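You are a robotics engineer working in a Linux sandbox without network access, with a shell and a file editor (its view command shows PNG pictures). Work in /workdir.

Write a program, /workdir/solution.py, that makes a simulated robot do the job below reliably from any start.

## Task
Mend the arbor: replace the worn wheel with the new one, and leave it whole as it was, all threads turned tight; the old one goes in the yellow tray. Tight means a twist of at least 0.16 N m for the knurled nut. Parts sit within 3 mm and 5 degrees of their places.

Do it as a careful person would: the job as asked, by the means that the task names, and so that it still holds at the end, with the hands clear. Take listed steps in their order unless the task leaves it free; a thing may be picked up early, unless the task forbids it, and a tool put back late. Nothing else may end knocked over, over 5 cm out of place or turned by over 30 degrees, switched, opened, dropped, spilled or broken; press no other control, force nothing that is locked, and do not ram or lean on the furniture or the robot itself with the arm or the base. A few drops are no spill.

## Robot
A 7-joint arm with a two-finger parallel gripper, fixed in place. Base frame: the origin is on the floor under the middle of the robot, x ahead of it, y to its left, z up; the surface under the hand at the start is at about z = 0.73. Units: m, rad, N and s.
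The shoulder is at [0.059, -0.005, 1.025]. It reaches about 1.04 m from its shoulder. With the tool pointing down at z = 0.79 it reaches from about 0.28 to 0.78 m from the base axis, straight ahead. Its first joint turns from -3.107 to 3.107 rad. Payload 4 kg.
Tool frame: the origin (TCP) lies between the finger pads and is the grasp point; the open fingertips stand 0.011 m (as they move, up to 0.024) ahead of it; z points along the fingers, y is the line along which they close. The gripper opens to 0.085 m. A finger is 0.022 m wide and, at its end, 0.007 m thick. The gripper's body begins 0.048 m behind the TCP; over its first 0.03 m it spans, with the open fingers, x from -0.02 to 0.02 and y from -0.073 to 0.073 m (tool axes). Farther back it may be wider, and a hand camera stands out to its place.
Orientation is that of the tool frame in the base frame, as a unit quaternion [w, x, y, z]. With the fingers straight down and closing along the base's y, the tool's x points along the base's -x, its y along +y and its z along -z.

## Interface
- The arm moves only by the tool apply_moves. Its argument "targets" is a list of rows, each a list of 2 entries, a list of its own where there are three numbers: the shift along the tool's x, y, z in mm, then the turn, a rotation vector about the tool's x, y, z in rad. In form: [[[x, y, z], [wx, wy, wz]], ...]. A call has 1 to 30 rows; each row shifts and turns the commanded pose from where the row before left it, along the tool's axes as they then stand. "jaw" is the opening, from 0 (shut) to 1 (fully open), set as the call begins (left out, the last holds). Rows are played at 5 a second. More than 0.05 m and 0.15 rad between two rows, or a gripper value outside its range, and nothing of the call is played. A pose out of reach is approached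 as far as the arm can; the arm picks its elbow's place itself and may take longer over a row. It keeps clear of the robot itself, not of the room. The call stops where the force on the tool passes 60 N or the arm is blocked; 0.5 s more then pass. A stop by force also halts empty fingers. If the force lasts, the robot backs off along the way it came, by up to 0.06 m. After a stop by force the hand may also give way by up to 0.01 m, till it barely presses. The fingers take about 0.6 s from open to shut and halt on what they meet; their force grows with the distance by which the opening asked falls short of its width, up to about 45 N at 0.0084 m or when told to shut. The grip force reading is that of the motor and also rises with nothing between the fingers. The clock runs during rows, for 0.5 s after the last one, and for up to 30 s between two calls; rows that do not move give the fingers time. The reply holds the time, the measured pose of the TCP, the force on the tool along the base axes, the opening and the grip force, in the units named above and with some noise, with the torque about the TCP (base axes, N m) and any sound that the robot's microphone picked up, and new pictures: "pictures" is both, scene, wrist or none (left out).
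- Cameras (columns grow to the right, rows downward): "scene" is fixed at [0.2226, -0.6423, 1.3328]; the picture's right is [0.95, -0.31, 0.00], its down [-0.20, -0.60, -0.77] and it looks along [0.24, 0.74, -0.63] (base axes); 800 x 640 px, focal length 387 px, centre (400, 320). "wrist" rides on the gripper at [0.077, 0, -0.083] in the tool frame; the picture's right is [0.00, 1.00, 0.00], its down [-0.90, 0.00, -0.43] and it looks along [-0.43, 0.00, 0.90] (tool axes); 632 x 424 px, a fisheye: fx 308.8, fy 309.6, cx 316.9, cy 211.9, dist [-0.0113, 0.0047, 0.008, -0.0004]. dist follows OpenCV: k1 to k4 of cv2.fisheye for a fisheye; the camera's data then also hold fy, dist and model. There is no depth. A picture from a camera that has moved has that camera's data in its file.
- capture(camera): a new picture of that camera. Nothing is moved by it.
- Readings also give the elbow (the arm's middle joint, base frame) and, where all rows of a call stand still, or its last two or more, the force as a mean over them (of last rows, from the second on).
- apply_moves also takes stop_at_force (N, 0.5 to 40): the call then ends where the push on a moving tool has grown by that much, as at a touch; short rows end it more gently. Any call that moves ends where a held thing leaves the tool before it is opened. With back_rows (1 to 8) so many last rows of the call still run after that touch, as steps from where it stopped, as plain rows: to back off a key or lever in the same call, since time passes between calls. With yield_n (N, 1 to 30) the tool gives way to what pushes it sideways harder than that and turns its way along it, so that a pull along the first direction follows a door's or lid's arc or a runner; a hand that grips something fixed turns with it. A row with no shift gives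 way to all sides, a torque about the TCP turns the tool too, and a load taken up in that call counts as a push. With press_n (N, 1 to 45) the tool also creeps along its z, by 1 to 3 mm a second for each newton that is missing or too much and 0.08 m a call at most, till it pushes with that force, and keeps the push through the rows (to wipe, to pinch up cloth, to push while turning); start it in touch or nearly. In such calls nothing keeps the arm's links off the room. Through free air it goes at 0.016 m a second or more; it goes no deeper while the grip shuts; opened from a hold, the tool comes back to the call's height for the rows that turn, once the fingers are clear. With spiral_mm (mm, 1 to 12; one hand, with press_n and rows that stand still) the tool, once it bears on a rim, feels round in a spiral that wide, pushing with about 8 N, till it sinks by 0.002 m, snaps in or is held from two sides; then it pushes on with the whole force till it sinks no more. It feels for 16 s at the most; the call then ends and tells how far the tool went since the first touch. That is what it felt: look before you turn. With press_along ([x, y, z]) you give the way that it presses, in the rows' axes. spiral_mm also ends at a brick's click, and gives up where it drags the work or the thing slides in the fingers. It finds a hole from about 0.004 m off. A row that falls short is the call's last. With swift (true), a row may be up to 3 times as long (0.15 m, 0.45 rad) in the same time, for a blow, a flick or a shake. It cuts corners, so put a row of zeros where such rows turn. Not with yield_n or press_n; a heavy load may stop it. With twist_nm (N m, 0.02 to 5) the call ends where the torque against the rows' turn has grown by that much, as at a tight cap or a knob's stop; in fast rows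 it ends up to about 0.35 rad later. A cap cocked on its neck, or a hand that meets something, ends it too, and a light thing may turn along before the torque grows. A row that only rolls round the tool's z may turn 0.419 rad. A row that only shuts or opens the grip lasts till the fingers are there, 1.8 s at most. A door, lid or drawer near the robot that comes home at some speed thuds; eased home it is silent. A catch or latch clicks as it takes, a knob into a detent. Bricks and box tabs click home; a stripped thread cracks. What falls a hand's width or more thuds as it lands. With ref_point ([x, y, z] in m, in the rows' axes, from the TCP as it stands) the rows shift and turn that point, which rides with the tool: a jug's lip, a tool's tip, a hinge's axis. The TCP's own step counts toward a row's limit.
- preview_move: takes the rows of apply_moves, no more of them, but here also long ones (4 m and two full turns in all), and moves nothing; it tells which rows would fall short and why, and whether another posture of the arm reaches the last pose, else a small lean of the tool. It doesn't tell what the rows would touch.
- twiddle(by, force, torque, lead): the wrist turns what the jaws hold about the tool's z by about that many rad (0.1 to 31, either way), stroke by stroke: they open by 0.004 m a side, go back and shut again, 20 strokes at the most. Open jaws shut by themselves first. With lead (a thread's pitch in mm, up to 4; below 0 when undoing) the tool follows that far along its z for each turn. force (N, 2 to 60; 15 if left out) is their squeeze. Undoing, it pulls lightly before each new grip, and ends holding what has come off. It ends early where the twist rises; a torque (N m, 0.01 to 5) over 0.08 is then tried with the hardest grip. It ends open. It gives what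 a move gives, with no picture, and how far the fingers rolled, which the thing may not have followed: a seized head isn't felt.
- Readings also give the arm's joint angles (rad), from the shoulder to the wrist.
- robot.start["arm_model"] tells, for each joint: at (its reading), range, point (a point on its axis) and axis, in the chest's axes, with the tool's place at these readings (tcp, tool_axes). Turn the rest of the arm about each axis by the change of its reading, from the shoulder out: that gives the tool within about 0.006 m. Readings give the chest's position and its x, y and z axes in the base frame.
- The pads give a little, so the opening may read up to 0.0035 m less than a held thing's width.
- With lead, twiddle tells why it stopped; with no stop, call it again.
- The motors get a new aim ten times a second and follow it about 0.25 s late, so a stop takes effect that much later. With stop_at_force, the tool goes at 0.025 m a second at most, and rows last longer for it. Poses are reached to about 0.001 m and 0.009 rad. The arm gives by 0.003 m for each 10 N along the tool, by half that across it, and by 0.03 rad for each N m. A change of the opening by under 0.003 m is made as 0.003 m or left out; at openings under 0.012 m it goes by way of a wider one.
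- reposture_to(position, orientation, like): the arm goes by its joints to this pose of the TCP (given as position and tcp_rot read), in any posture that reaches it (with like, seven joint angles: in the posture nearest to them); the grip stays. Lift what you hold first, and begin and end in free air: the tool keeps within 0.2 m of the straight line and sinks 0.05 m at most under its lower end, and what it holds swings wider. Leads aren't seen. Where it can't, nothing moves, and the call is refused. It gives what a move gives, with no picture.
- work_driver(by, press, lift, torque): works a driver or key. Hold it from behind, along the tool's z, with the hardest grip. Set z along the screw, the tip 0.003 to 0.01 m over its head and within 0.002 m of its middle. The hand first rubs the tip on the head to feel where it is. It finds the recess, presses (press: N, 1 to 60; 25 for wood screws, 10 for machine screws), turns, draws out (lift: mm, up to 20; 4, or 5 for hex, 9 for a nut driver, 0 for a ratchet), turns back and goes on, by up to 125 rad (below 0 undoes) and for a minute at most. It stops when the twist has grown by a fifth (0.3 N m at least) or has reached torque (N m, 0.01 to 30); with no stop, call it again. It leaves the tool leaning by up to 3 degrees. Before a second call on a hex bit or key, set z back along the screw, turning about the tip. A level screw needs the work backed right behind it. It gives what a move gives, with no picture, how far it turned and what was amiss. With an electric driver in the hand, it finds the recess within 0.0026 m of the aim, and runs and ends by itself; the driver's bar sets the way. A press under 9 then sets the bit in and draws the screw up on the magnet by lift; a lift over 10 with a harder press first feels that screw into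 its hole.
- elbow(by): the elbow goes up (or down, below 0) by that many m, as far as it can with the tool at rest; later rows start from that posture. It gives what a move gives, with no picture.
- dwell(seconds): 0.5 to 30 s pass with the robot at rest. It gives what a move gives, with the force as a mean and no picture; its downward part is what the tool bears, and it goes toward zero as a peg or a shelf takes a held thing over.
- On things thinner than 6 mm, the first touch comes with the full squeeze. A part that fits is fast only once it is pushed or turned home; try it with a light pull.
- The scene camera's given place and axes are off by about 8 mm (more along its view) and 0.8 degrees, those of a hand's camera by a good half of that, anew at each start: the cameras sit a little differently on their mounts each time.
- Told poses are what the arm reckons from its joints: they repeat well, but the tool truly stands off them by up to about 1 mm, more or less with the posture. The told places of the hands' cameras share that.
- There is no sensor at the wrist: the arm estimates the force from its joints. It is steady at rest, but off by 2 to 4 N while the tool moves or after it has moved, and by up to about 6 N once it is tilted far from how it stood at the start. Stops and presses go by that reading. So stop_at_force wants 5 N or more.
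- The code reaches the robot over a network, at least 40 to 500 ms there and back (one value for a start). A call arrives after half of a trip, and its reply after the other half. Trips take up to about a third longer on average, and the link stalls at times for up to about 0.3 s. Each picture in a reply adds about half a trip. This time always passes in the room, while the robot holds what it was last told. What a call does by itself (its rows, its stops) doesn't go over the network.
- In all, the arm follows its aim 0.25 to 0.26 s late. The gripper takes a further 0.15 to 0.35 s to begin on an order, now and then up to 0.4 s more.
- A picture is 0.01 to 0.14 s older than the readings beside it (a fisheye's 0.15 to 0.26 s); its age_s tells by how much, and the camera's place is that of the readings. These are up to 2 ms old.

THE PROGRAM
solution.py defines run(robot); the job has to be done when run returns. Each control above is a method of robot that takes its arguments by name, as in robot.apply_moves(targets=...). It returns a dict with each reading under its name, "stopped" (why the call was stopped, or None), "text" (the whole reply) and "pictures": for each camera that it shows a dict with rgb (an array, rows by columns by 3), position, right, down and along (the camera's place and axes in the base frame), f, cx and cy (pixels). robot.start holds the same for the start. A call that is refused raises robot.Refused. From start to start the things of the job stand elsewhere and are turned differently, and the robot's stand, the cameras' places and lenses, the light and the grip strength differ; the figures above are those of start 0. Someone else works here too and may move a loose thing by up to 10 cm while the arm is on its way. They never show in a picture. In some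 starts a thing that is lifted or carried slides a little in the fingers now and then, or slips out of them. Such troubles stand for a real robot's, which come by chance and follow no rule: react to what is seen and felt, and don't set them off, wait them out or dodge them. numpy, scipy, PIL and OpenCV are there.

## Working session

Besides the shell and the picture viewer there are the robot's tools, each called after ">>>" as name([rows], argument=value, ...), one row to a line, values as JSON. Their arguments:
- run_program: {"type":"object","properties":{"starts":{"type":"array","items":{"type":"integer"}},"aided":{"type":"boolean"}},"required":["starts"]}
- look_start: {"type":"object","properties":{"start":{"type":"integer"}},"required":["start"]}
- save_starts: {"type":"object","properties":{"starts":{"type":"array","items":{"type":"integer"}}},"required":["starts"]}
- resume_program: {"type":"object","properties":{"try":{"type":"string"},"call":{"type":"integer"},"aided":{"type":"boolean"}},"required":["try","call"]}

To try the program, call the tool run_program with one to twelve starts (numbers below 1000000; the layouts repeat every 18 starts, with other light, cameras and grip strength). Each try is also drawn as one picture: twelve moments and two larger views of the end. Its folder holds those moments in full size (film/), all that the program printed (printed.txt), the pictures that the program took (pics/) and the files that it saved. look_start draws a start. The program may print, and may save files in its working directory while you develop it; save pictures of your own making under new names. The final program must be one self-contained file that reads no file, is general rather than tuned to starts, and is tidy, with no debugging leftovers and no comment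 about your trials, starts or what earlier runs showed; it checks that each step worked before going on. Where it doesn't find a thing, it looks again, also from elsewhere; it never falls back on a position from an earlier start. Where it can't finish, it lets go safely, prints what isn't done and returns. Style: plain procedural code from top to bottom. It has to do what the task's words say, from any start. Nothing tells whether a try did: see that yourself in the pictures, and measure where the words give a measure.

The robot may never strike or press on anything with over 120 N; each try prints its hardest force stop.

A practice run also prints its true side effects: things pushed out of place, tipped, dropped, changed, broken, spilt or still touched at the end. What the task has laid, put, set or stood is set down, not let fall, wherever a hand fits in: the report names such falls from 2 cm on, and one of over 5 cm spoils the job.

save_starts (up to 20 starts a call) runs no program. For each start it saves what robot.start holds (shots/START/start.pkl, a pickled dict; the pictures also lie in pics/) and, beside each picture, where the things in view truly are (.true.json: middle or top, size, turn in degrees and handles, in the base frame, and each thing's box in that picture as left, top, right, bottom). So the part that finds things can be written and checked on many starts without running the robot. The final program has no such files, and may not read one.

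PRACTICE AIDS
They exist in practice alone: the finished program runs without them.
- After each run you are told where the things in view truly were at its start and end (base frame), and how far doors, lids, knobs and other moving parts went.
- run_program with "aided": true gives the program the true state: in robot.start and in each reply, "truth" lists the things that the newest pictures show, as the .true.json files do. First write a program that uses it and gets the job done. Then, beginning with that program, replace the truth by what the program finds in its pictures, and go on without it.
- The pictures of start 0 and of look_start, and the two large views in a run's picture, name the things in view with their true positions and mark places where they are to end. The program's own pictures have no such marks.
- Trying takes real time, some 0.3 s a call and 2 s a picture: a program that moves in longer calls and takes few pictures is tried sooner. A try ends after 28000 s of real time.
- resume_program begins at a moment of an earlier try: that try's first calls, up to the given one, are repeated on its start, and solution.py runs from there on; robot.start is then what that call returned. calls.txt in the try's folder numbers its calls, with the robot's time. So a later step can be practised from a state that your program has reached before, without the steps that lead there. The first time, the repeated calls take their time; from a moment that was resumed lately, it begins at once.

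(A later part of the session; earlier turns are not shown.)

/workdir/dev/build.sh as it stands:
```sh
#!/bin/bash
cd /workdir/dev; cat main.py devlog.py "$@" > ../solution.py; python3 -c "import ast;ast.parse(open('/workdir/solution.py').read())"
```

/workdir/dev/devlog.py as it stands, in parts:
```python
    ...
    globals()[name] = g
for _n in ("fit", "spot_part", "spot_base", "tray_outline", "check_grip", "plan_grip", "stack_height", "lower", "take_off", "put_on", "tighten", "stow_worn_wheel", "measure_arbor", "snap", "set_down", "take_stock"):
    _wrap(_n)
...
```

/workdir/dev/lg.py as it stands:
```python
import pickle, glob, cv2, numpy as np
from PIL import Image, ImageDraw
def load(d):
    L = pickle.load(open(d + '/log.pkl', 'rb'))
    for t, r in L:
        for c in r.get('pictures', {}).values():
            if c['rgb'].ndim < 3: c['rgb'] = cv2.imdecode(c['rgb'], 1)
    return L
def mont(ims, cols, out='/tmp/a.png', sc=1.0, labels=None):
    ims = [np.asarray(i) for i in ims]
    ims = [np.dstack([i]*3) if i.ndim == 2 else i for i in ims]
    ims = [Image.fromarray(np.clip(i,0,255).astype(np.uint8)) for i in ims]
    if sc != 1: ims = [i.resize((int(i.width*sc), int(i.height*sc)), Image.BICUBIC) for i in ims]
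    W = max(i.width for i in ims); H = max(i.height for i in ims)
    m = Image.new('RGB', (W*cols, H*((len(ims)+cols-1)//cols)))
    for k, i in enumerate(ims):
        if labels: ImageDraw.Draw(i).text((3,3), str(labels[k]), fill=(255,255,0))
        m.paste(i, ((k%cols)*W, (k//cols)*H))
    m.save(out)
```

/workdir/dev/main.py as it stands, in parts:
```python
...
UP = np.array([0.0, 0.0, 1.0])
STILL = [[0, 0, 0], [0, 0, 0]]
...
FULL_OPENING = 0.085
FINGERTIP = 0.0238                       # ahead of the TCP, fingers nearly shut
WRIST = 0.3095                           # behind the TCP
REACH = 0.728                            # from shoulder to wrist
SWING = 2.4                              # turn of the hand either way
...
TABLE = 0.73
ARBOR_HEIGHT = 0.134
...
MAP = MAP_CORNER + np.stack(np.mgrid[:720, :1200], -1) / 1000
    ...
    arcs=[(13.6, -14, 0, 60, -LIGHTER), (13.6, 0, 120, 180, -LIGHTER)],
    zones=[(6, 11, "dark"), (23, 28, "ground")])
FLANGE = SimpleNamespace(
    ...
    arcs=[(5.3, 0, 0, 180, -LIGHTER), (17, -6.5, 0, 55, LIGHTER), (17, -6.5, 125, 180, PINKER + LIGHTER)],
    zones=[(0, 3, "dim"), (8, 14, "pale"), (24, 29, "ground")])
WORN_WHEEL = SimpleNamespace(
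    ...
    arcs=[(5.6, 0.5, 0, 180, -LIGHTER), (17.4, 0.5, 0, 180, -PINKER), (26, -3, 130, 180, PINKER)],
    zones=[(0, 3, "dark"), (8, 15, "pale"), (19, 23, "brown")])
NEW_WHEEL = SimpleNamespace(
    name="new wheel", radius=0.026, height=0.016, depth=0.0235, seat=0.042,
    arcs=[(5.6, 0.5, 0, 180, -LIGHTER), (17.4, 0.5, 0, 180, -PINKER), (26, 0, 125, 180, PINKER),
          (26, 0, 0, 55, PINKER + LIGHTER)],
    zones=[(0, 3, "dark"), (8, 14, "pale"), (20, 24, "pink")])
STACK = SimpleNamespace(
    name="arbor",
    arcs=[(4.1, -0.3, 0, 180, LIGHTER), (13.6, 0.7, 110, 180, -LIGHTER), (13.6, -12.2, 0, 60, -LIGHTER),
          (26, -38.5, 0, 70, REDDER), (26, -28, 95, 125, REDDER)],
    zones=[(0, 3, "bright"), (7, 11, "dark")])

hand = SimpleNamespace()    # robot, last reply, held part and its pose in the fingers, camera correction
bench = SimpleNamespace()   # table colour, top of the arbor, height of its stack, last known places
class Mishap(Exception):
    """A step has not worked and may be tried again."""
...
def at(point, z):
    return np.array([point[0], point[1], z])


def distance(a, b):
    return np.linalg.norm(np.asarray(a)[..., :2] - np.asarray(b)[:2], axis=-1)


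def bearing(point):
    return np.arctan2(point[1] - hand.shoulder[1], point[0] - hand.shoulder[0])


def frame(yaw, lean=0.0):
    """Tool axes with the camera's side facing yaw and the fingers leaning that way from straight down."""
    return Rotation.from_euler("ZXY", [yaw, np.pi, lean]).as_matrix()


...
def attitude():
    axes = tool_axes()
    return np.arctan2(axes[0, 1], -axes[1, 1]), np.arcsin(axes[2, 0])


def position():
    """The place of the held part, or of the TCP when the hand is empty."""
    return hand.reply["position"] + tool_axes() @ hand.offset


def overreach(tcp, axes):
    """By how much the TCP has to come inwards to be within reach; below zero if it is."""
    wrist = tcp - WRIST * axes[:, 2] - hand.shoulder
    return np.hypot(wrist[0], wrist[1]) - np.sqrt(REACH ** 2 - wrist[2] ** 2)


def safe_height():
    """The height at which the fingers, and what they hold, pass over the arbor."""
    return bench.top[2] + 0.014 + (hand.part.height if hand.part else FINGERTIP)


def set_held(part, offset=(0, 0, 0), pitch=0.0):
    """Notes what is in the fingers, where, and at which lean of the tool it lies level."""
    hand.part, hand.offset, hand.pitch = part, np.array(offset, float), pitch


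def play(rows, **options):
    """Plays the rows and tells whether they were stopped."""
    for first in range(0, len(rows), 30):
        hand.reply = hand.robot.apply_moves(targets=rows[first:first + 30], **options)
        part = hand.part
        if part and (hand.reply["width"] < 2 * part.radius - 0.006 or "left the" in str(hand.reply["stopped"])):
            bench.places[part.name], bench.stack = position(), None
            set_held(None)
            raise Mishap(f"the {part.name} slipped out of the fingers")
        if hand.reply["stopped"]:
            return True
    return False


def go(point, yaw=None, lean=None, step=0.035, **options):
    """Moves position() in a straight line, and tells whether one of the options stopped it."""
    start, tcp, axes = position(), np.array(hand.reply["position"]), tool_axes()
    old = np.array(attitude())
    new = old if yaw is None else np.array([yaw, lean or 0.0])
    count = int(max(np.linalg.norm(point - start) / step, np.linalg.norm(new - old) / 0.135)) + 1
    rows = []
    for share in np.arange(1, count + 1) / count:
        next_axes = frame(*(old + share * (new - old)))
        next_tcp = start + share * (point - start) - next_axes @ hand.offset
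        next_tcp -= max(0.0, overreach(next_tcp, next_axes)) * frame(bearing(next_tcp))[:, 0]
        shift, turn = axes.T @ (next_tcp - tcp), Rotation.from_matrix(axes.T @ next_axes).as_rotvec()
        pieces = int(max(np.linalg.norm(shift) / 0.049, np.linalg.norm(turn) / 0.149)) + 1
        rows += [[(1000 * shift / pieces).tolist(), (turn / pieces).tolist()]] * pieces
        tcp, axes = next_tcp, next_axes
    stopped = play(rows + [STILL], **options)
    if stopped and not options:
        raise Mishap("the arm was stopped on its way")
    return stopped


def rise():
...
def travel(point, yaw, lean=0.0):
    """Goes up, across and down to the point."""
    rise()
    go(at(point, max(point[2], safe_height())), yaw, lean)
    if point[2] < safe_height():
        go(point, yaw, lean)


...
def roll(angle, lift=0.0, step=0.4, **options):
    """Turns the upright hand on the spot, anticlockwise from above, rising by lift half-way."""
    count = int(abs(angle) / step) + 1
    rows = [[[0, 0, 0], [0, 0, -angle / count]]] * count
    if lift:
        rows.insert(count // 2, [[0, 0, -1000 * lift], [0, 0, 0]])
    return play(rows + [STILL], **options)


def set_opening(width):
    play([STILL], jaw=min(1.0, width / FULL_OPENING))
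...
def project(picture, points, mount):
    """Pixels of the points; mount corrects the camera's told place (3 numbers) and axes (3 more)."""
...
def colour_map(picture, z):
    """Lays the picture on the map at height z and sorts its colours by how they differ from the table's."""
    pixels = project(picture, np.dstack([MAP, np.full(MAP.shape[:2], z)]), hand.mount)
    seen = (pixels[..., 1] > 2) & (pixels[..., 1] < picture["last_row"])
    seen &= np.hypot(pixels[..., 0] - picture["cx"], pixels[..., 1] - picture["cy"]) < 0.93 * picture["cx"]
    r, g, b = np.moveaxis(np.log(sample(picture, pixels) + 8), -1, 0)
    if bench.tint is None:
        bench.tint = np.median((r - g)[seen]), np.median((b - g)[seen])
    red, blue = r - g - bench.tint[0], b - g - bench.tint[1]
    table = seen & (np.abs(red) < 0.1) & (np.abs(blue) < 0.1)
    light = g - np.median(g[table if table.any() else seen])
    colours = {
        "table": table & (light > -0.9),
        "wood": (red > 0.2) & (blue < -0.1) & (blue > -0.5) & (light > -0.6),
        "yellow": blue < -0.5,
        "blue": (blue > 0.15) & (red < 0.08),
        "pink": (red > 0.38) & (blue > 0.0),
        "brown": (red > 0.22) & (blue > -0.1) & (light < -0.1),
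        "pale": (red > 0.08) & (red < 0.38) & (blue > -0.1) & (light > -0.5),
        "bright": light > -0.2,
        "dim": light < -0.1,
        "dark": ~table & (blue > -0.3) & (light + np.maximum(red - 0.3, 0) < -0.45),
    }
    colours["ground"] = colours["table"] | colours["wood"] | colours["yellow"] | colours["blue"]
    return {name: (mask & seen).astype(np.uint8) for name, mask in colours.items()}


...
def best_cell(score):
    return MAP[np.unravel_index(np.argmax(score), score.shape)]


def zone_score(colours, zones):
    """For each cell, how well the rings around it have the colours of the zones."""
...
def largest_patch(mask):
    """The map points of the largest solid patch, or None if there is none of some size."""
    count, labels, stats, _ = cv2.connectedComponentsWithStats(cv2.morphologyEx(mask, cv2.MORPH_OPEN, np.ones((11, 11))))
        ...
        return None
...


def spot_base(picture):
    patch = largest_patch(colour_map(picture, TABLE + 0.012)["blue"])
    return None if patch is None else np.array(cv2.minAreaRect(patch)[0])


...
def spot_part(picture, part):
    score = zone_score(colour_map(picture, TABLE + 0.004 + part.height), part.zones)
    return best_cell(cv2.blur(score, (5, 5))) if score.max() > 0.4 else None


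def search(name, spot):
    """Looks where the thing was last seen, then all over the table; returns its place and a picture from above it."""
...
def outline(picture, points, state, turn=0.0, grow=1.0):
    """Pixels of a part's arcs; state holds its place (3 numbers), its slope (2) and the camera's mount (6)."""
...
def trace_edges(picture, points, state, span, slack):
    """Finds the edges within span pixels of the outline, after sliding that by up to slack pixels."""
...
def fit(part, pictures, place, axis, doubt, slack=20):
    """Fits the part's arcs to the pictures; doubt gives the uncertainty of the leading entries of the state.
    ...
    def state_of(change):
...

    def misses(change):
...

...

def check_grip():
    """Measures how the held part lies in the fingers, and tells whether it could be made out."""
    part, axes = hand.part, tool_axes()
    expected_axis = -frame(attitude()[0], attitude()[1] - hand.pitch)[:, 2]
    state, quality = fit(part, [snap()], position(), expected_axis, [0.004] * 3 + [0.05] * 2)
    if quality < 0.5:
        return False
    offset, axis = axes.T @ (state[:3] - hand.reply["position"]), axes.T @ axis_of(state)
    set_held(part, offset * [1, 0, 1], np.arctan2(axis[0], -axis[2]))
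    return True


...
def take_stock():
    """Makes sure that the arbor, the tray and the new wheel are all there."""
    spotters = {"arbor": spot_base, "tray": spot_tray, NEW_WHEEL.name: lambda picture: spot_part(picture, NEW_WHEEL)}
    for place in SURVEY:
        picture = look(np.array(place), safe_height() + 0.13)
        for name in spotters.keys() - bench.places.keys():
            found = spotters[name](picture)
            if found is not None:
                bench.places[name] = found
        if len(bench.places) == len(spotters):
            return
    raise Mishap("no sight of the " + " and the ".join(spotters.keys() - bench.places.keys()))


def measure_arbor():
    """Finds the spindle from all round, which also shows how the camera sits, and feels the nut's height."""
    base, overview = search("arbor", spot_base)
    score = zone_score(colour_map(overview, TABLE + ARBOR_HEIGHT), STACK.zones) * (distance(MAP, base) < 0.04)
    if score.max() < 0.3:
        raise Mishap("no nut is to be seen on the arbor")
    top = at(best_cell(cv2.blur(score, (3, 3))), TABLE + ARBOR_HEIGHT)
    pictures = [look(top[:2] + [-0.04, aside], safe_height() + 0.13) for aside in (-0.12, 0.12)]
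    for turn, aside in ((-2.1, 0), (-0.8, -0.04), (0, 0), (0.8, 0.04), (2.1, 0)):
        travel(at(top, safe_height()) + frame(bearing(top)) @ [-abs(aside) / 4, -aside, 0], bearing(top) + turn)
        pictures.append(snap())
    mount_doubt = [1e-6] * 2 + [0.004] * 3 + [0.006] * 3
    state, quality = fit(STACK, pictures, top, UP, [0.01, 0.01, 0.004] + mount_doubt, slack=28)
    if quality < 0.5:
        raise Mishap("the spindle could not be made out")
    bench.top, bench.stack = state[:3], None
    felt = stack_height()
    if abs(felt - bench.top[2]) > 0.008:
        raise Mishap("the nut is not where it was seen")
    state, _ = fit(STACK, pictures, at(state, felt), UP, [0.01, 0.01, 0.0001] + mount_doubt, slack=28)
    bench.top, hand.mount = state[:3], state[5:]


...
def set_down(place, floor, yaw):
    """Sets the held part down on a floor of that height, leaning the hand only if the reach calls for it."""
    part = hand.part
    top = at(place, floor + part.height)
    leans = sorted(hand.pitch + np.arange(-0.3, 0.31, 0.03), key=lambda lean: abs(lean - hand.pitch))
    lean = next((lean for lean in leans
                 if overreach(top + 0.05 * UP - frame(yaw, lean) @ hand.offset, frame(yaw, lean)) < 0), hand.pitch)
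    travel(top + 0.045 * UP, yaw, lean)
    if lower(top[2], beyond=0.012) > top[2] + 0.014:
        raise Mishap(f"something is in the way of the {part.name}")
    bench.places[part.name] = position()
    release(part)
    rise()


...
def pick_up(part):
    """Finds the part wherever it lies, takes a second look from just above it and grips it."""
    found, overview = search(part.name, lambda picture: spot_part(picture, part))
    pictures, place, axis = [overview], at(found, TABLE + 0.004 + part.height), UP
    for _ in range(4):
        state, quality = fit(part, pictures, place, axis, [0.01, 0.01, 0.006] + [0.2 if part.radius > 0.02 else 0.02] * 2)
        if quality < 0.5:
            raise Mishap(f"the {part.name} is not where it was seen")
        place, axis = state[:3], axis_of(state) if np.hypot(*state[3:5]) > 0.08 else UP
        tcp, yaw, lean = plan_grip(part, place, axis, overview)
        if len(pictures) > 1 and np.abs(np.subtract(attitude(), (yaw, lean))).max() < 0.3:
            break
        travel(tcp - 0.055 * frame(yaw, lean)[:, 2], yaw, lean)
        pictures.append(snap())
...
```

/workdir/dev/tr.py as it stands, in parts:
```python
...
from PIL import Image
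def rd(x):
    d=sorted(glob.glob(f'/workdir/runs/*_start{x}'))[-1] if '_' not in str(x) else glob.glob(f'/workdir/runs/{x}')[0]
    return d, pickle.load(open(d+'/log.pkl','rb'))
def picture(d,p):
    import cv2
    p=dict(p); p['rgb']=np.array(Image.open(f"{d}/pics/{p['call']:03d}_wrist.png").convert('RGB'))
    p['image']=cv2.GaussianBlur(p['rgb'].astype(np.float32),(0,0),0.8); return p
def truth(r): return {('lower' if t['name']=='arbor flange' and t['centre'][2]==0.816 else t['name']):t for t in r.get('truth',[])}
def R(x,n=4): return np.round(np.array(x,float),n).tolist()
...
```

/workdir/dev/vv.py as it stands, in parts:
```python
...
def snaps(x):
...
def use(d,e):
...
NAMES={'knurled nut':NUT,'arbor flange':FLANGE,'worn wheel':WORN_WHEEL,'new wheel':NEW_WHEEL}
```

View /tmp/a.png

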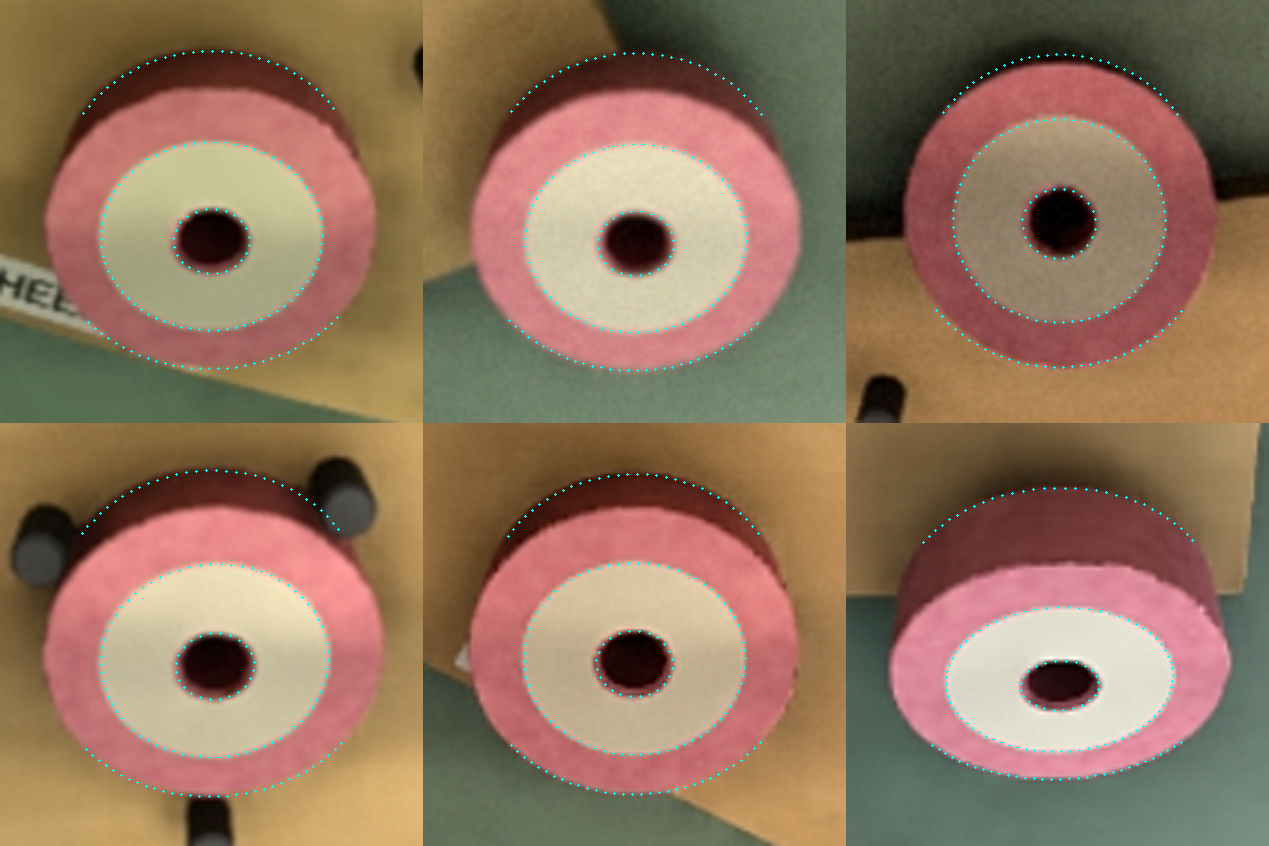

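```bash
cd /workdir/dev; ls ../runs/008_start36/pics | grep png | tr '\n' ' '; echo; head -8 ../runs/008_start36/calls.txt; python3 - <<'E'
from tr import *
d,L=rd(36)
print([e['n'] for e in L if e['kind']=='call' and e['name']=='capture'])
E
```

```text
000_scene.png 000_wrist.png 004_wrist.png 006_wrist.png 009_wrist.png 012_wrist.png 014_wrist.png 017_wrist.png 019_wrist.png 022_wrist.png 024_wrist.png 027_wrist.png 029_wrist.png 032_wrist.png 034_wrist.png 037_wrist.png 111_wrist.png 132_wrist.png 153_wrist.png 168_wrist.png 170_wrist.png 172_wrist.png 174_wrist.png 176_wrist.png 179_wrist.png 181_wrist.png 183_wrist.png 185_wrist.png 188_wrist.png 190_wrist.png 192_wrist.png 194_wrist.png 196_wrist.png 198_wrist.png 201_wrist.png 203_wrist.png 205_wrist.png 207_wrist.png 209_wrist.png 211_wrist.png 214_wrist.png 216_wrist.png 218_wrist.png 220_wrist.png 222_wrist.png 225_wrist.png 227_wrist.png 229_wrist.png 231_wrist.png 233_wrist.png 235_wrist.png 237_wrist.png 240_wrist.png 242_wrist.png 244_wrist.png 246_wrist.png 248_wrist.png 250_wrist.png 252_wrist.png 255_wrist.png 257_wrist.png 259_wrist.png 261_wrist.png 263_wrist.png 265_wrist.png 267_wrist.png 270_wrist.png 272_wrist.png 274_wrist.png 276_wrist.png 278_wrist.png 280_wrist.png 282_wrist.png 284_wrist.png 287_wrist.png 289_wrist.png 291_wrist.png 293_wrist.png 295_wrist.png 297_wrist.png 299_wrist.png 302_wrist.png 304_wrist.png 306_wrist.png 308_wrist.png 310_wrist.png 312_wrist.png 314_wrist.png 316_wrist.png 318_wrist.png 321_wrist.png 323_wrist.png 325_wrist.png 327_wrist.png 329_wrist.png 331_wrist.png 333_wrist.png 
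1 7.8 s reposture_to
2 9.3 s apply_moves
3 9.6 s capture
4 12.7 s apply_moves
5 13.1 s capture
6 17.4 s apply_moves
7 17.8 s capture
8 20.3 s apply_moves
[3, 5, 7, 9, 11, 13, 15, 17, 19, 21, 23, 25, 27, 29, 84, 103, 121, 134, 136, 138, 140, 142, 144, 146, 148, 150, 152, 154, 156, 158, 160, 162, 164, 166, 168, 170, 172, 174, 176, 178, 180, 182, 184, 186, 188, 190, 192, 194, 196, 198, 200, 202, 204, 206, 208, 210, 212, 214, 216, 218, 220, 222, 224, 226, 228, 230, 232, 234, 236, 238, 240, 242, 244, 246, 248, 250, 252, 254, 256, 258, 260, 262, 264, 266, 268, 270, 272, 274, 276, 278, 280, 282, 284, 286, 288]
```

```bash
cd /workdir/dev; python3 - <<'E'
s=open('tr.py').read()
s=s.replace('''    return d, pickle.load(open(d+'/log.pkl','rb'))''','''    L=pickle.load(open(d+'/log.pkl','rb'))
    calls=[e['n'] for e in L if e['kind']=='call' and 'wrist' in (e['reply'].get('pictures') or {})]
    files=sorted(glob.glob(d+'/pics/*_wrist.png'),key=lambda f:int(f.split('/')[-1].split('_')[0]))
    FILES[d]=dict(zip(calls[::-1],files[::-1]))
    return d, L''')
s=s.replace('def rd(x):','FILES={}\ndef rd(x):').replace('''f"{d}/pics/{p['call']:03d}_wrist.png"''',"FILES[d][p['call']]")
open('tr.py','w').write(s)
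E
python3 t3.py
```

```text
36 19 new whe 1.1 dark[0.35, -0.01, -0.09] pale[0.19, 0.05, 0.55] pink[0.52, 0.15, 0.18] 0.79
36 103 knurled 1.0 dark[0.19, 0.13, -0.81] ground[0.01, 0.01, -0.02] 1.0
36 134 worn wh 1.0 dark[0.37, -0.52, -0.45] pale[0.22, -0.02, 0.11] brown[0.3, 0.09, -0.24] 0.13
36 136 worn wh 1.0 dark[0.37, -0.49, -0.5] pale[0.22, -0.02, 0.11] brown[0.3, 0.09, -0.24] 0.19
36 138 worn wh 1.1 dark[0.38, -0.51, -0.46] pale[0.22, -0.02, 0.1] brown[0.3, 0.08, -0.24] 0.0
36 148 worn wh 1.1 dark[0.37, -0.46, -0.49] pale[0.22, -0.02, 0.09] brown[0.3, 0.08, -0.24] 0.27
36 150 arbor f 1.1 dim[0.11, 0.03, -0.66] pale[0.14, 0.15, 0.46] ground[0.01, 0.01, -0.01] 1.0
36 150 knurled 1.1 dark[0.18, 0.12, -1.12] ground[0.01, 0.01, -0.02] 1.0
36 154 new whe 1.1 dark[0.5, -0.18, -0.75] pale[0.15, 0.05, 0.57] pink[0.52, 0.19, 0.19] 1.0
36 176 arbor f 1.1 dim[0.14, 0.02, -0.7] pale[0.14, 0.15, 0.45] ground[0.01, 0.01, -0.01] 1.0
36 176 knurled 1.1 dark[0.18, 0.12, -1.12] ground[0.01, 0.01, -0.02] 1.0
40 11 new whe 1.1 dark[0.24, 0.14, 0.09] pale[0.16, 0.17, 0.36] pink[0.4, 0.18, 0.06] 0.45
40 95 knurled 1.0 dark[0.2, 0.13, -1.03] ground[0.01, 0.01, -0.02] 1.0
40 126 worn wh 1.0 dark[0.37, -0.5, -0.5] pale[0.23, -0.02, 0.07] brown[0.32, 0.09, -0.29] 0.22
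40 128 worn wh 1.0 dark[0.37, -0.5, -0.5] pale[0.23, -0.02, 0.08] brown[0.31, 0.09, -0.28] 0.17
40 130 worn wh 1.1 dark[0.37, -0.44, -0.54] pale[0.23, -0.01, 0.09] brown[0.31, 0.08, -0.27] 0.16
40 132 arbor f 1.1 dim[0.11, 0.01, -0.77] pale[0.15, 0.17, 0.36] ground[0.0, 0.01, -0.01] 1.0
40 132 knurled 1.1 dark[0.17, 0.15, -1.09] ground[0.0, 0.02, -0.02] 1.0
40 138 worn wh 1.1 dark[0.35, -0.32, -0.64] pale[0.23, -0.01, 0.11] brown[0.32, 0.08, -0.27] 0.4
40 142 knurled 1.1 dark[0.21, 0.11, -1.08] ground[0.0, 0.01, -0.04] 1.0
40 144 arbor f 1.1 dim[0.16, 0.02, -0.7] pale[0.15, 0.16, 0.26] ground[0.01, 0.01, 0.01] 1.0
40 148 new whe 1.1 dark[0.49, 0.07, -1.07] pale[0.15, 0.16, 0.4] pink[0.43, 0.19, 0.11] 0.99
45 5 new whe 1.1 dark[0.15, 0.16, 0.42] pale[0.22, 0.16, 0.33] pink[0.32, 0.15, 0.2] 0.1
45 15 new whe 1.1 dark[0.14, 0.09, 0.44] pale[0.27, 0.11, 0.29] pink[0.36, 0.09, 0.1] 0.89
45 101 knurled 1.0 dark[0.18, 0.13, -0.95] ground[0.01, 0.01, -0.04] 1.0
45 145 worn wh 1.0 dark[0.36, -0.55, -0.48] pale[0.21, -0.02, 0.08] brown[0.29, 0.09, -0.25] 0.12
45 147 worn wh 1.0 dark[0.36, -0.5, -0.5] pale[0.21, -0.02, 0.08] brown[0.29, 0.09, -0.25] 0.15
45 149 worn wh 1.1 dark[0.37, -0.54, -0.58] pale[0.21, -0.02, 0.09] brown[0.29, 0.08, -0.25] 0.16
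45 151 arbor f 1.1 dim[0.12, 0.02, -0.62] pale[0.14, 0.14, 0.33] ground[0.02, 0.01, 0.01] 1.0
45 151 knurled 1.1 dark[0.17, 0.13, -0.76] ground[0.01, 0.01, -0.03] 1.0
45 157 arbor f 1.1 dim[0.13, -0.02, -0.84] pale[0.15, 0.14, 0.25] ground[0.01, 0.0, -0.05] 1.0
45 157 worn wh 1.1 dark[0.35, -0.4, -0.49] pale[0.21, -0.02, 0.09] brown[0.3, 0.08, -0.24] 0.23
45 161 knurled 1.1 dark[0.2, 0.11, -0.63] ground[0.01, 0.01, -0.03] 1.0
```

View /tmp/a.png

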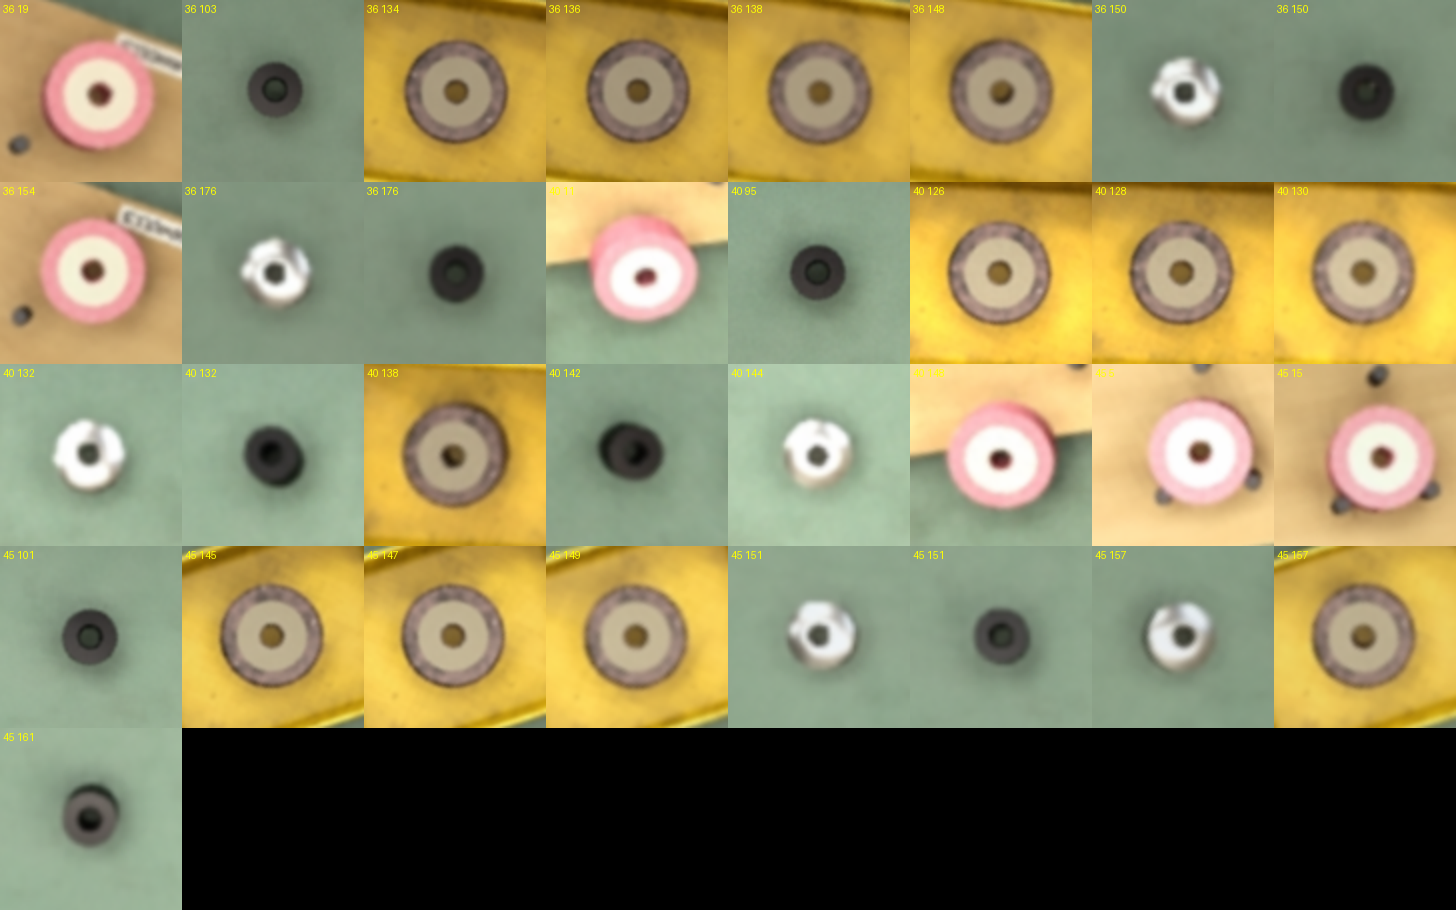

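```bash
cd /workdir/dev; python3 - <<'E'
s=open('main.py').read()
def rep(a,b):
    global s
    assert s.count(a)==1,(s.count(a),a)
    s=s.replace(a,b)
rep('FINGERTIP = 0.0238 ','FINGERTIP = 0.0242 ')
rep('REACH = 0.728 ','REACH = 0.729 ')
rep('''def safe_height():
    """The height at which the fingers, and what they hold, pass over the arbor."""
    return bench.top[2] + 0.014 +''','''def within_reach(point, axes):
    """The axes, leaning outwards no more than it takes to bring position() to the point."""
    nudge = Rotation.from_rotvec(0.004 * frame(bearing(point))[:, 1]).as_matrix()
    for _ in range(120):
        if overreach(point - axes @ hand.offset, axes) < 0:
            break
        axes = nudge @ axes
    return axes


def safe_height():
    """The height at which the fingers, and what they hold, pass over the arbor."""
    return bench.top[2] + 0.012 +''')
rep('''        next_axes = frame(*(old + share * (new - old)))
        next_tcp = start + share * (point - start) - next_axes @ hand.offset
        next_tcp -= max(0.0, overreach(next_tcp, next_axes)) * frame(bearing(next_tcp))[:, 0]
''','''        waypoint = start + share * (point - start)
        next_axes = within_reach(waypoint, frame(*(old + share * (new - old))))
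        next_tcp = waypoint - next_axes @ hand.offset
''')
rep('''    new = old if yaw is None else np.array([yaw, lean or 0.0])
''','''    hand.aim = hand.aim if yaw is None else (yaw, lean)
    new = np.array(hand.aim)
''')
rep('def go(point, yaw=None, lean=None, step','def go(point, yaw=None, lean=0.0, step')
rep('''    return play(rows + [STILL], **options)


def set_opening''','''    stopped = play(rows + [STILL], **options)
    hand.aim = attitude()[0], 0.0
    return stopped


def set_opening''')
rep('''    set_held(None)
    bench.tint''','''    hand.aim = 0.0, 0.0
    set_held(None)
    bench.tint''')
rep('''    """Sets the held part down on a floor of that height, leaning the hand only if the reach calls for it."""''','''    """Sets the held part down, level, on a floor of that height."""''')
rep('''    leans = sorted(hand.pitch + np.arange(-0.3, 0.31, 0.03), key=lambda lean: abs(lean - hand.pitch))
    lean = next((lean for lean in leans
                 if overreach(top + 0.05 * UP - frame(yaw, lean) @ hand.offset, frame(yaw, lean)) < 0), hand.pitch)
    travel(top + 0.045 * UP, yaw, lean)''','''    travel(top + 0.045 * UP, yaw, hand.pitch)''')
rep('"left the" in','"left the tool" in')
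# colours
rep('''        "pink": (red > 0.38) & (blue > 0.0),
        "brown": (red > 0.22) & (blue > -0.1) & (light < -0.1),
        "pale": (red > 0.08) & (red < 0.38) & (blue > -0.1) & (light > -0.5),
        "bright": light > -0.2,
        "dim": light < -0.1,
        "dark": ~table & (blue > -0.3) & (light + np.maximum(red - 0.3, 0) < -0.45),
''','''        "pink": (red > 0.24) & (blue > -0.05) & (red + light / 2 > 0.3),
        "brown": (red > 0.22) & (blue > -0.1) & (red + light / 2 < 0.33),
        "pale": plain & (light > -0.4),
        "dark": plain & (light < -0.15),
        "bright": light > -0.2,
        "dim": light < -0.1,
''')
rep('''    colours = {
        "table"''','''    plain = ~table & (red > 0.04) & (red < 0.36) & (blue > -0.12)
    colours = {
        "table"''')
rep('zones=[(0, 3, "dark"), (8, 15, "pale"), (19, 23, "brown")]','zones=[(8, 14, "pale"), (19, 24, "brown")]')
rep('zones=[(0, 3, "dark"), (8, 14, "pale"), (20, 24, "pink")]','zones=[(8, 14, "pale"), (20, 24, "pink")]')
rep('zones=[(0, 3, "bright"), (7, 11, "dark")]','zones=[(0, 3, "bright"), (7, 11, "dim"), (7, 11, "dark")]'.replace('(7, 11, "dim"), ',''))
rep('''def spot_base(picture):
    patch = largest_patch(colour_map(picture, TABLE + 0.012)["blue"])
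    return None if patch is None else np.array(cv2.minAreaRect(patch)[0])
''','''def spot_arbor(picture):
    """The bright tip of the spindle in the dark nut, above the blue base."""
    base = largest_patch(colour_map(picture, TABLE + 0.012)["blue"])
    if base is None:
        return None
    score = zone_score(colour_map(picture, TABLE + ARBOR_HEIGHT), STACK.zones) * (distance(MAP, base.mean(0)) < 0.07)
    return best_cell(cv2.blur(score, (3, 3))) if score.max() > 0.3 else None
''')
rep('''    score = zone_score(colour_map(picture, TABLE + 0.004 + part.height), part.zones)
    return best_cell(cv2.blur(score, (5, 5))) if score.max() > 0.4 else None
''','''    """The best match of the part's colours that also has its outline."""
    z = TABLE + 0.004 + part.height
    score = cv2.blur(zone_score(colour_map(picture, z), part.zones), (5, 5))
    for _ in range(5):
        if score.max() < 0.25:
            break
        place = best_cell(score)
        if fit(part, [picture], at(place, z), UP, lying_doubt(part), slack=6)[1] > 0.6:
            return place
        score[distance(MAP, place) < 0.03] = 0
    return None
''')
rep('''def check_grip():''','''def lying_doubt(part):
    """How well a lying part's place and slope are known before a fit; only the wheels show their slope."""
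    return [0.01, 0.01, 0.006] + [0.2 if part.radius > 0.02 else 0.02] * 2


def check_grip():''')
rep('fit(part, pictures, place, axis, [0.01, 0.01, 0.006] + [0.2 if part.radius > 0.02 else 0.02] * 2)','fit(part, pictures, place, axis, lying_doubt(part))')
rep('{"arbor": spot_base,','{"arbor": spot_arbor,')
rep('''    base, overview = search("arbor", spot_base)
    score = zone_score(colour_map(overview, TABLE + ARBOR_HEIGHT), STACK.zones) * (distance(MAP, base) < 0.04)
    if score.max() < 0.3:
        raise Mishap("no nut is to be seen on the arbor")
    top = at(best_cell(cv2.blur(score, (3, 3))), TABLE + ARBOR_HEIGHT)
''','''    top = at(search("arbor", spot_arbor)[0], TABLE + ARBOR_HEIGHT)
''')
open('main.py','w').write(s)
E
sed -i 's/"spot_base"/"spot_arbor"/' devlog.py
cat > t4.py <<'E'
# detection check over logged pictures
from vv import *
import collections
stat=collections.Counter()
for x in sys.argv[1:]:
    seen=set()
    for d,e,c in snaps(x):
        if e['tint'] is None or c['part'] or not any(k in c['chain'] for k in('look',)): continue
        key=tuple(np.round(e['out']['position'],2))+(e['n']>40,)
        if key in seen: continue
        seen.add(key)
        pic=use(d,e); T=truth(c['reply'])
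        for n,part in list(NAMES.items())+[('stack',STACK)]:
            if part is STACK:
                if e['n']>40: continue
                t=T.get('knurled nut'); f=spot_arbor(pic); top=None if t is None else np.array(t['centre'])+.007*UP
            else:
                if e['n']<40 and part is not NEW_WHEEL: continue
                t=T.get(n); f=spot_part(pic,part); top=None if t is None else np.array(t['centre'])+UP*part.height/2
                if t and t['centre'][2]>.8: 
                    if part is not NEW_WHEEL: continue
            vis=False
            if top is not None:
                uv=project(pic,top,hand.mount); vis=25<uv[1]<pic['last_row']-25 and 130<uv[0]<500
            if f is not None and (top is None or distance(f,top)>.025): r='FALSE'
            elif f is None and vis: r='MISS'
            else: r='hit' if f is not None else 'none'
            stat[n,r]+=1
            if r in('FALSE','MISS'): print(x,e['n'],n,r,f,top,R(pic['position'],2))
print(sorted(stat.items()))
E
timeout 560 python3 t4.py 36 40 45
```

```text
36 134 knurled nut FALSE [0.574 0.01 ] [0.408 0.015 0.744] [0.52, -0.24, 1.03]
36 134 arbor flange FALSE [ 0.509 -0.229] [ 0.417 -0.067  0.742] [0.52, -0.24, 1.03]
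36 138 knurled nut FALSE [0.574 0.001] [0.408 0.015 0.744] [0.52, -0.24, 1.13]
36 138 arbor flange FALSE [ 0.51  -0.229] [ 0.417 -0.067  0.742] [0.52, -0.24, 1.13]
36 140 knurled nut FALSE [0.609 0.467] [0.408 0.015 0.744] [0.63, 0.0, 1.13]
36 140 arbor flange FALSE [0.548 0.029] [ 0.417 -0.067  0.742] [0.63, 0.0, 1.13]
36 146 knurled nut FALSE [ 0.519 -0.24 ] [0.408 0.015 0.744] [0.63, -0.27, 1.13]
36 146 arbor flange FALSE [ 0.511 -0.23 ] [ 0.417 -0.067  0.742] [0.63, -0.27, 1.13]
36 148 knurled nut FALSE [0.598 0.094] [0.408 0.015 0.744] [0.46, -0.27, 1.13]
36 148 arbor flange FALSE [0.598 0.092] [ 0.417 -0.067  0.742] [0.46, -0.27, 1.13]
36 154 arbor flange FALSE [ 0.597 -0.039] [ 0.417 -0.067  0.742] [0.46, 0.27, 1.13]
36 164 knurled nut FALSE [0.573 0.001] [0.408 0.015 0.744] [0.52, -0.23, 1.13]
36 164 arbor flange FALSE [ 0.509 -0.23 ] [ 0.417 -0.067  0.742] [0.52, -0.23, 1.13]
36 168 knurled nut FALSE [0.576 0.01 ] [0.408 0.015 0.744] [0.52, -0.23, 1.03]
36 168 arbor flange FALSE [ 0.509 -0.229] [ 0.417 -0.067  0.742] [0.52, -0.23, 1.03]
40 126 arbor flange FALSE [ 0.7   -0.361] [ 0.535 -0.023  0.742] [0.71, -0.37, 1.03]
40 130 knurled nut FALSE [ 0.696 -0.153] [ 0.522 -0.103  0.744] [0.71, -0.37, 1.13]
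40 130 arbor flange FALSE [ 0.7   -0.361] [ 0.535 -0.023  0.742] [0.71, -0.37, 1.13]
40 138 knurled nut FALSE [ 0.697 -0.161] [ 0.522 -0.103  0.744] [0.63, -0.27, 1.13]
40 138 arbor flange FALSE [ 0.701 -0.361] [ 0.535 -0.023  0.742] [0.63, -0.27, 1.13]
40 140 arbor flange FALSE [ 0.699 -0.36 ] [ 0.535 -0.023  0.742] [0.72, -0.37, 1.03]
40 142 arbor flange FALSE [ 0.724 -0.108] [ 0.535 -0.023  0.742] [0.46, -0.27, 1.13]
40 146 knurled nut FALSE [ 0.703 -0.197] [ 0.522 -0.103  0.744] [0.46, 0.27, 1.13]
40 148 knurled nut FALSE [0.757 0.321] [ 0.522 -0.103  0.744] [0.75, 0.15, 1.13]
40 150 knurled nut FALSE [0.756 0.315] [ 0.522 -0.103  0.744] [0.75, -0.15, 1.13]
40 150 arbor flange FALSE [ 0.7   -0.363] [ 0.535 -0.023  0.742] [0.75, -0.15, 1.13]
40 192 knurled nut FALSE [ 0.698 -0.16 ] [ 0.522 -0.103  0.744] [0.64, -0.27, 1.13]
40 192 arbor flange FALSE [ 0.701 -0.361] [ 0.535 -0.023  0.742] [0.64, -0.27, 1.13]
40 256 knurled nut FALSE [0.757 0.316] [ 0.522 -0.103  0.744] [0.75, -0.16, 1.13]
40 256 arbor flange FALSE [ 0.649 -0.13 ] [ 0.535 -0.023  0.742] [0.75, -0.16, 1.13]
45 5 stack FALSE [ 0.753 -0.017] [ 0.765 -0.058  0.864] [0.63, 0.27, 1.13]
45 145 knurled nut FALSE [0.794 0.027] [ 0.593 -0.041  0.744] [0.69, -0.29, 1.03]
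45 145 arbor flange FALSE [ 0.675 -0.288] [ 0.607 -0.122  0.742] [0.69, -0.29, 1.03]
45 149 knurled nut FALSE [0.786 0.   ] [ 0.593 -0.041  0.744] [0.69, -0.3, 1.13]
45 149 arbor flange FALSE [ 0.785 -0.001] [ 0.607 -0.122  0.742] [0.69, -0.3, 1.13]
45 153 knurled nut FALSE [0.794 0.027] [ 0.593 -0.041  0.744] [0.69, -0.3, 1.03]
45 153 arbor flange FALSE [ 0.675 -0.288] [ 0.607 -0.122  0.742] [0.69, -0.3, 1.03]
45 155 knurled nut FALSE [ 0.793 -0.137] [ 0.593 -0.041  0.744] [0.63, 0.27, 1.13]
45 165 arbor flange FALSE [ 0.767 -0.108] [ 0.607 -0.122  0.742] [0.75, 0.15, 1.13]
45 167 knurled nut FALSE [ 0.796 -0.075] [ 0.593 -0.041  0.744] [0.75, -0.15, 1.13]
45 167 arbor flange FALSE [ 0.675 -0.289] [ 0.607 -0.122  0.742] [0.75, -0.15, 1.13]
45 173 knurled nut FALSE [ 0.795 -0.071] [ 0.593 -0.041  0.744] [0.69, -0.29, 1.13]
45 173 arbor flange FALSE [ 0.786 -0.002] [ 0.607 -0.122  0.742] [0.69, -0.29, 1.13]
45 203 knurled nut FALSE [ 0.793 -0.137] [ 0.593 -0.041  0.744] [0.63, 0.26, 1.13]
45 229 knurled nut FALSE [ 0.797 -0.009] [ 0.593 -0.041  0.744] [0.64, -0.27, 1.13]
[(('arbor flange', 'FALSE'), 22), (('arbor flange', 'hit'), 13), (('arbor flange', 'none'), 8), (('knurled nut', 'FALSE'), 22), (('knurled nut', 'hit'), 12), (('knurled nut', 'none'), 9), (('new wheel', 'hit'), 36), (('new wheel', 'none'), 29), (('stack', 'FALSE'), 1), (('stack', 'hit'), 16), (('stack', 'none'), 5), (('worn wheel', 'hit'), 27), (('worn wheel', 'none'), 16)]
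```

```bash
cd /workdir/dev; cat > t5.py <<'E'
from vv import *
ims=[];lab=[]
for x in sys.argv[1:]:
    seen=set()
    for d,e,c in snaps(x):
        if e['tint'] is None or c['part'] or 'look' not in c['chain'] or e['n']<100: continue
        key=tuple(np.round(e['out']['position']/.03))
        if key in seen: continue
        seen.add(key)
        pic=use(d,e); T=truth(c['reply'])
        for n in ('knurled nut','arbor flange'):
            part=NAMES[n]; z=.734+part.height
            score=cv2.blur(zone_score(colour_map(pic,z),part.zones),(5,5))
            while score.max()>.3:
                p=best_cell(score); s=score.max(); score[distance(MAP,p)<.03]=0
                st,q=fit(part,[pic],at(p,z),UP,lying_doubt(part),slack=6)
                ok=n in T and distance(p,T[n]['centre'])<.015
                if ok or q>.5:
                    ims.append(patch(pic,p,z,35)); lab.append(f"{n[0]}{'+' if ok else '-'} {s:.2f} {q:.2f} {(st[2]-z)*1000:.0f}")
o=np.argsort(lab)
mont([ims[i] for i in o],12,sc=1.7,labels=[lab[i] for i in o])
E
sed -i 's/zones=\[(0, 3, "dim"), (8, 14, "pale"), (24, 29, "ground")\]/zones=[(0, 3, "dim"), (8, 14, "pale"), (20, 25, "ground")]/; s/zones=\[(6, 11, "dark"), (23, 28, "ground")\]/zones=[(7, 11, "dark"), (19, 24, "ground")]/' main.py; python3 t5.py 36 40 45
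```

```text
(no output)
```

View /tmp/a.png

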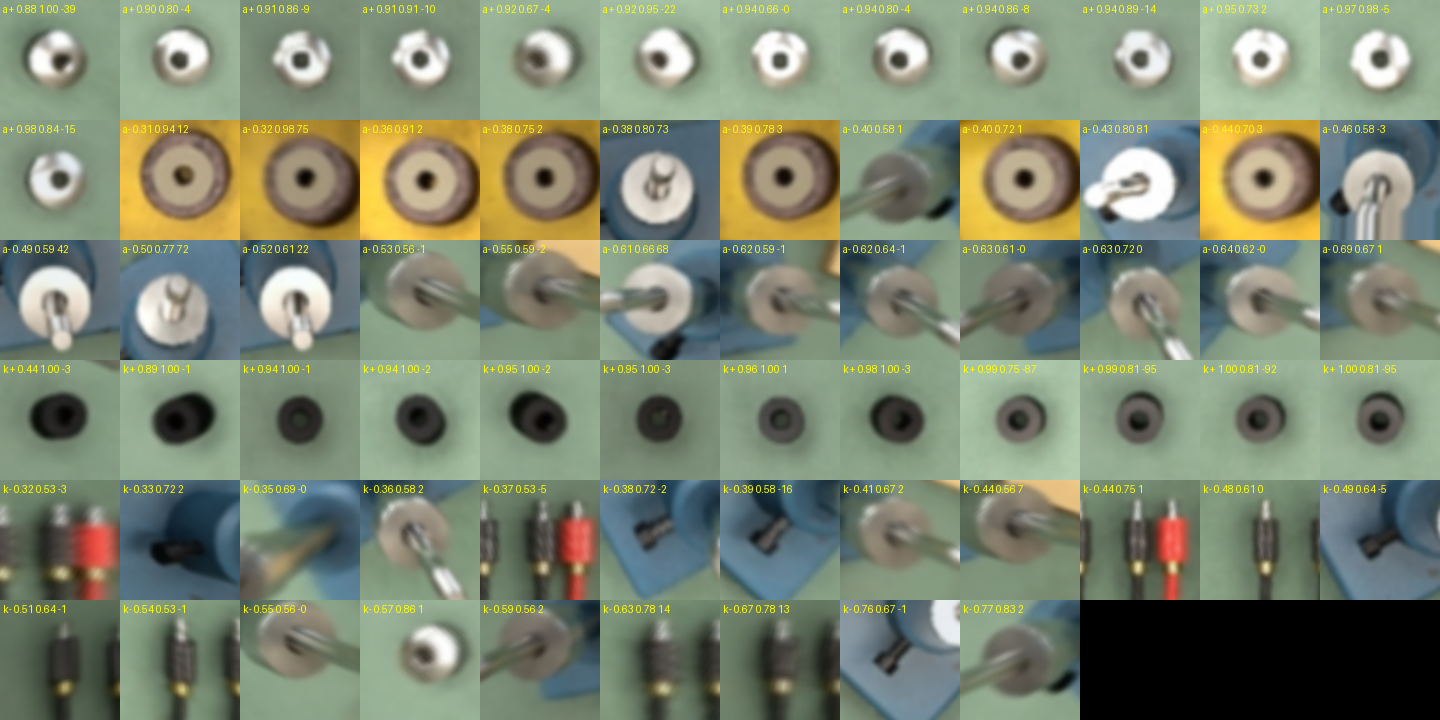

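```bash
cd /workdir/dev; cat > ed.py <<'E'
class Ed:
    def __init__(s,f='/workdir/dev/main.py'): s.f=f; s.s=open(f).read()
    def __call__(s,a,b):
        assert s.s.count(a)==1,(s.s.count(a),a)
        s.s=s.s.replace(a,b)
    def fn(s,name,new):
        i=s.s.index(f'\ndef {name}(')+1
        j=s.s.find('\n\n\n',i); j=len(s.s)-1 if j<0 else j
        s.s=s.s[:i]+new.strip('\n')+s.s[j:]
    def save(s): open(s.f,'w').write(s.s)
E
python3 - <<'E'
from ed import Ed
rep=Ed()
rep('plain = ~table & (red > 0.04) & (red < 0.36) & (blue > -0.12)','plain = ~table & (red > 0.04) & (red < 0.36) & (blue > -0.12) & (blue - red < 0.12)')
rep('"blue": (blue > 0.15) & (red < 0.08),','"blue": (blue > 0.12) & (blue - red > 0.12),')
rep('''    for _ in range(5):
        if score.max() < 0.25:
            break
''','''    eye = picture["position"]
    for height in bench.top[2] - np.arange(0, 0.06, 0.01):
        scale = (eye[2] - z) / (eye[2] - height)
        score[distance(MAP, eye + scale * (bench.top - eye)) < 0.018 * scale] = 0
    for _ in range(5):
        if score.max() < 0.55:
            break
''')
rep('''    for span in (7, 4, 3, 2):
        edges = [trace_edges(picture, points, state_of(change), span, slack) for picture in pictures]
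        weights = np.array([weight for _, _, weight in edges])
        change = least_squares(lambda c: np.r_[(misses(c) * weights).ravel(), 1.5 * c], change, loss="soft_l1").x
''','''    for span in (7, 4, 3, 2):
        edges = [trace_edges(picture, points, state_of(change), span, slack) for picture in pictures]
        weights = np.array([weight for _, _, weight in edges])
        change = least_squares(lambda c: np.r_[np.arcsinh(misses(c) * weights).ravel(), 2 * c], change).x
''')
rep('''    steps = np.arange(-span, span + 0.01, 0.25)
''','''    span = min(span, round(np.ptp(pixels, axis=0).max() / 10))
    steps = np.arange(-span, span + 0.01, 0.25)
''')
rep.save()
E
python3 t5.py 36 40 45; ./build.sh
```

```text
(no output)
```

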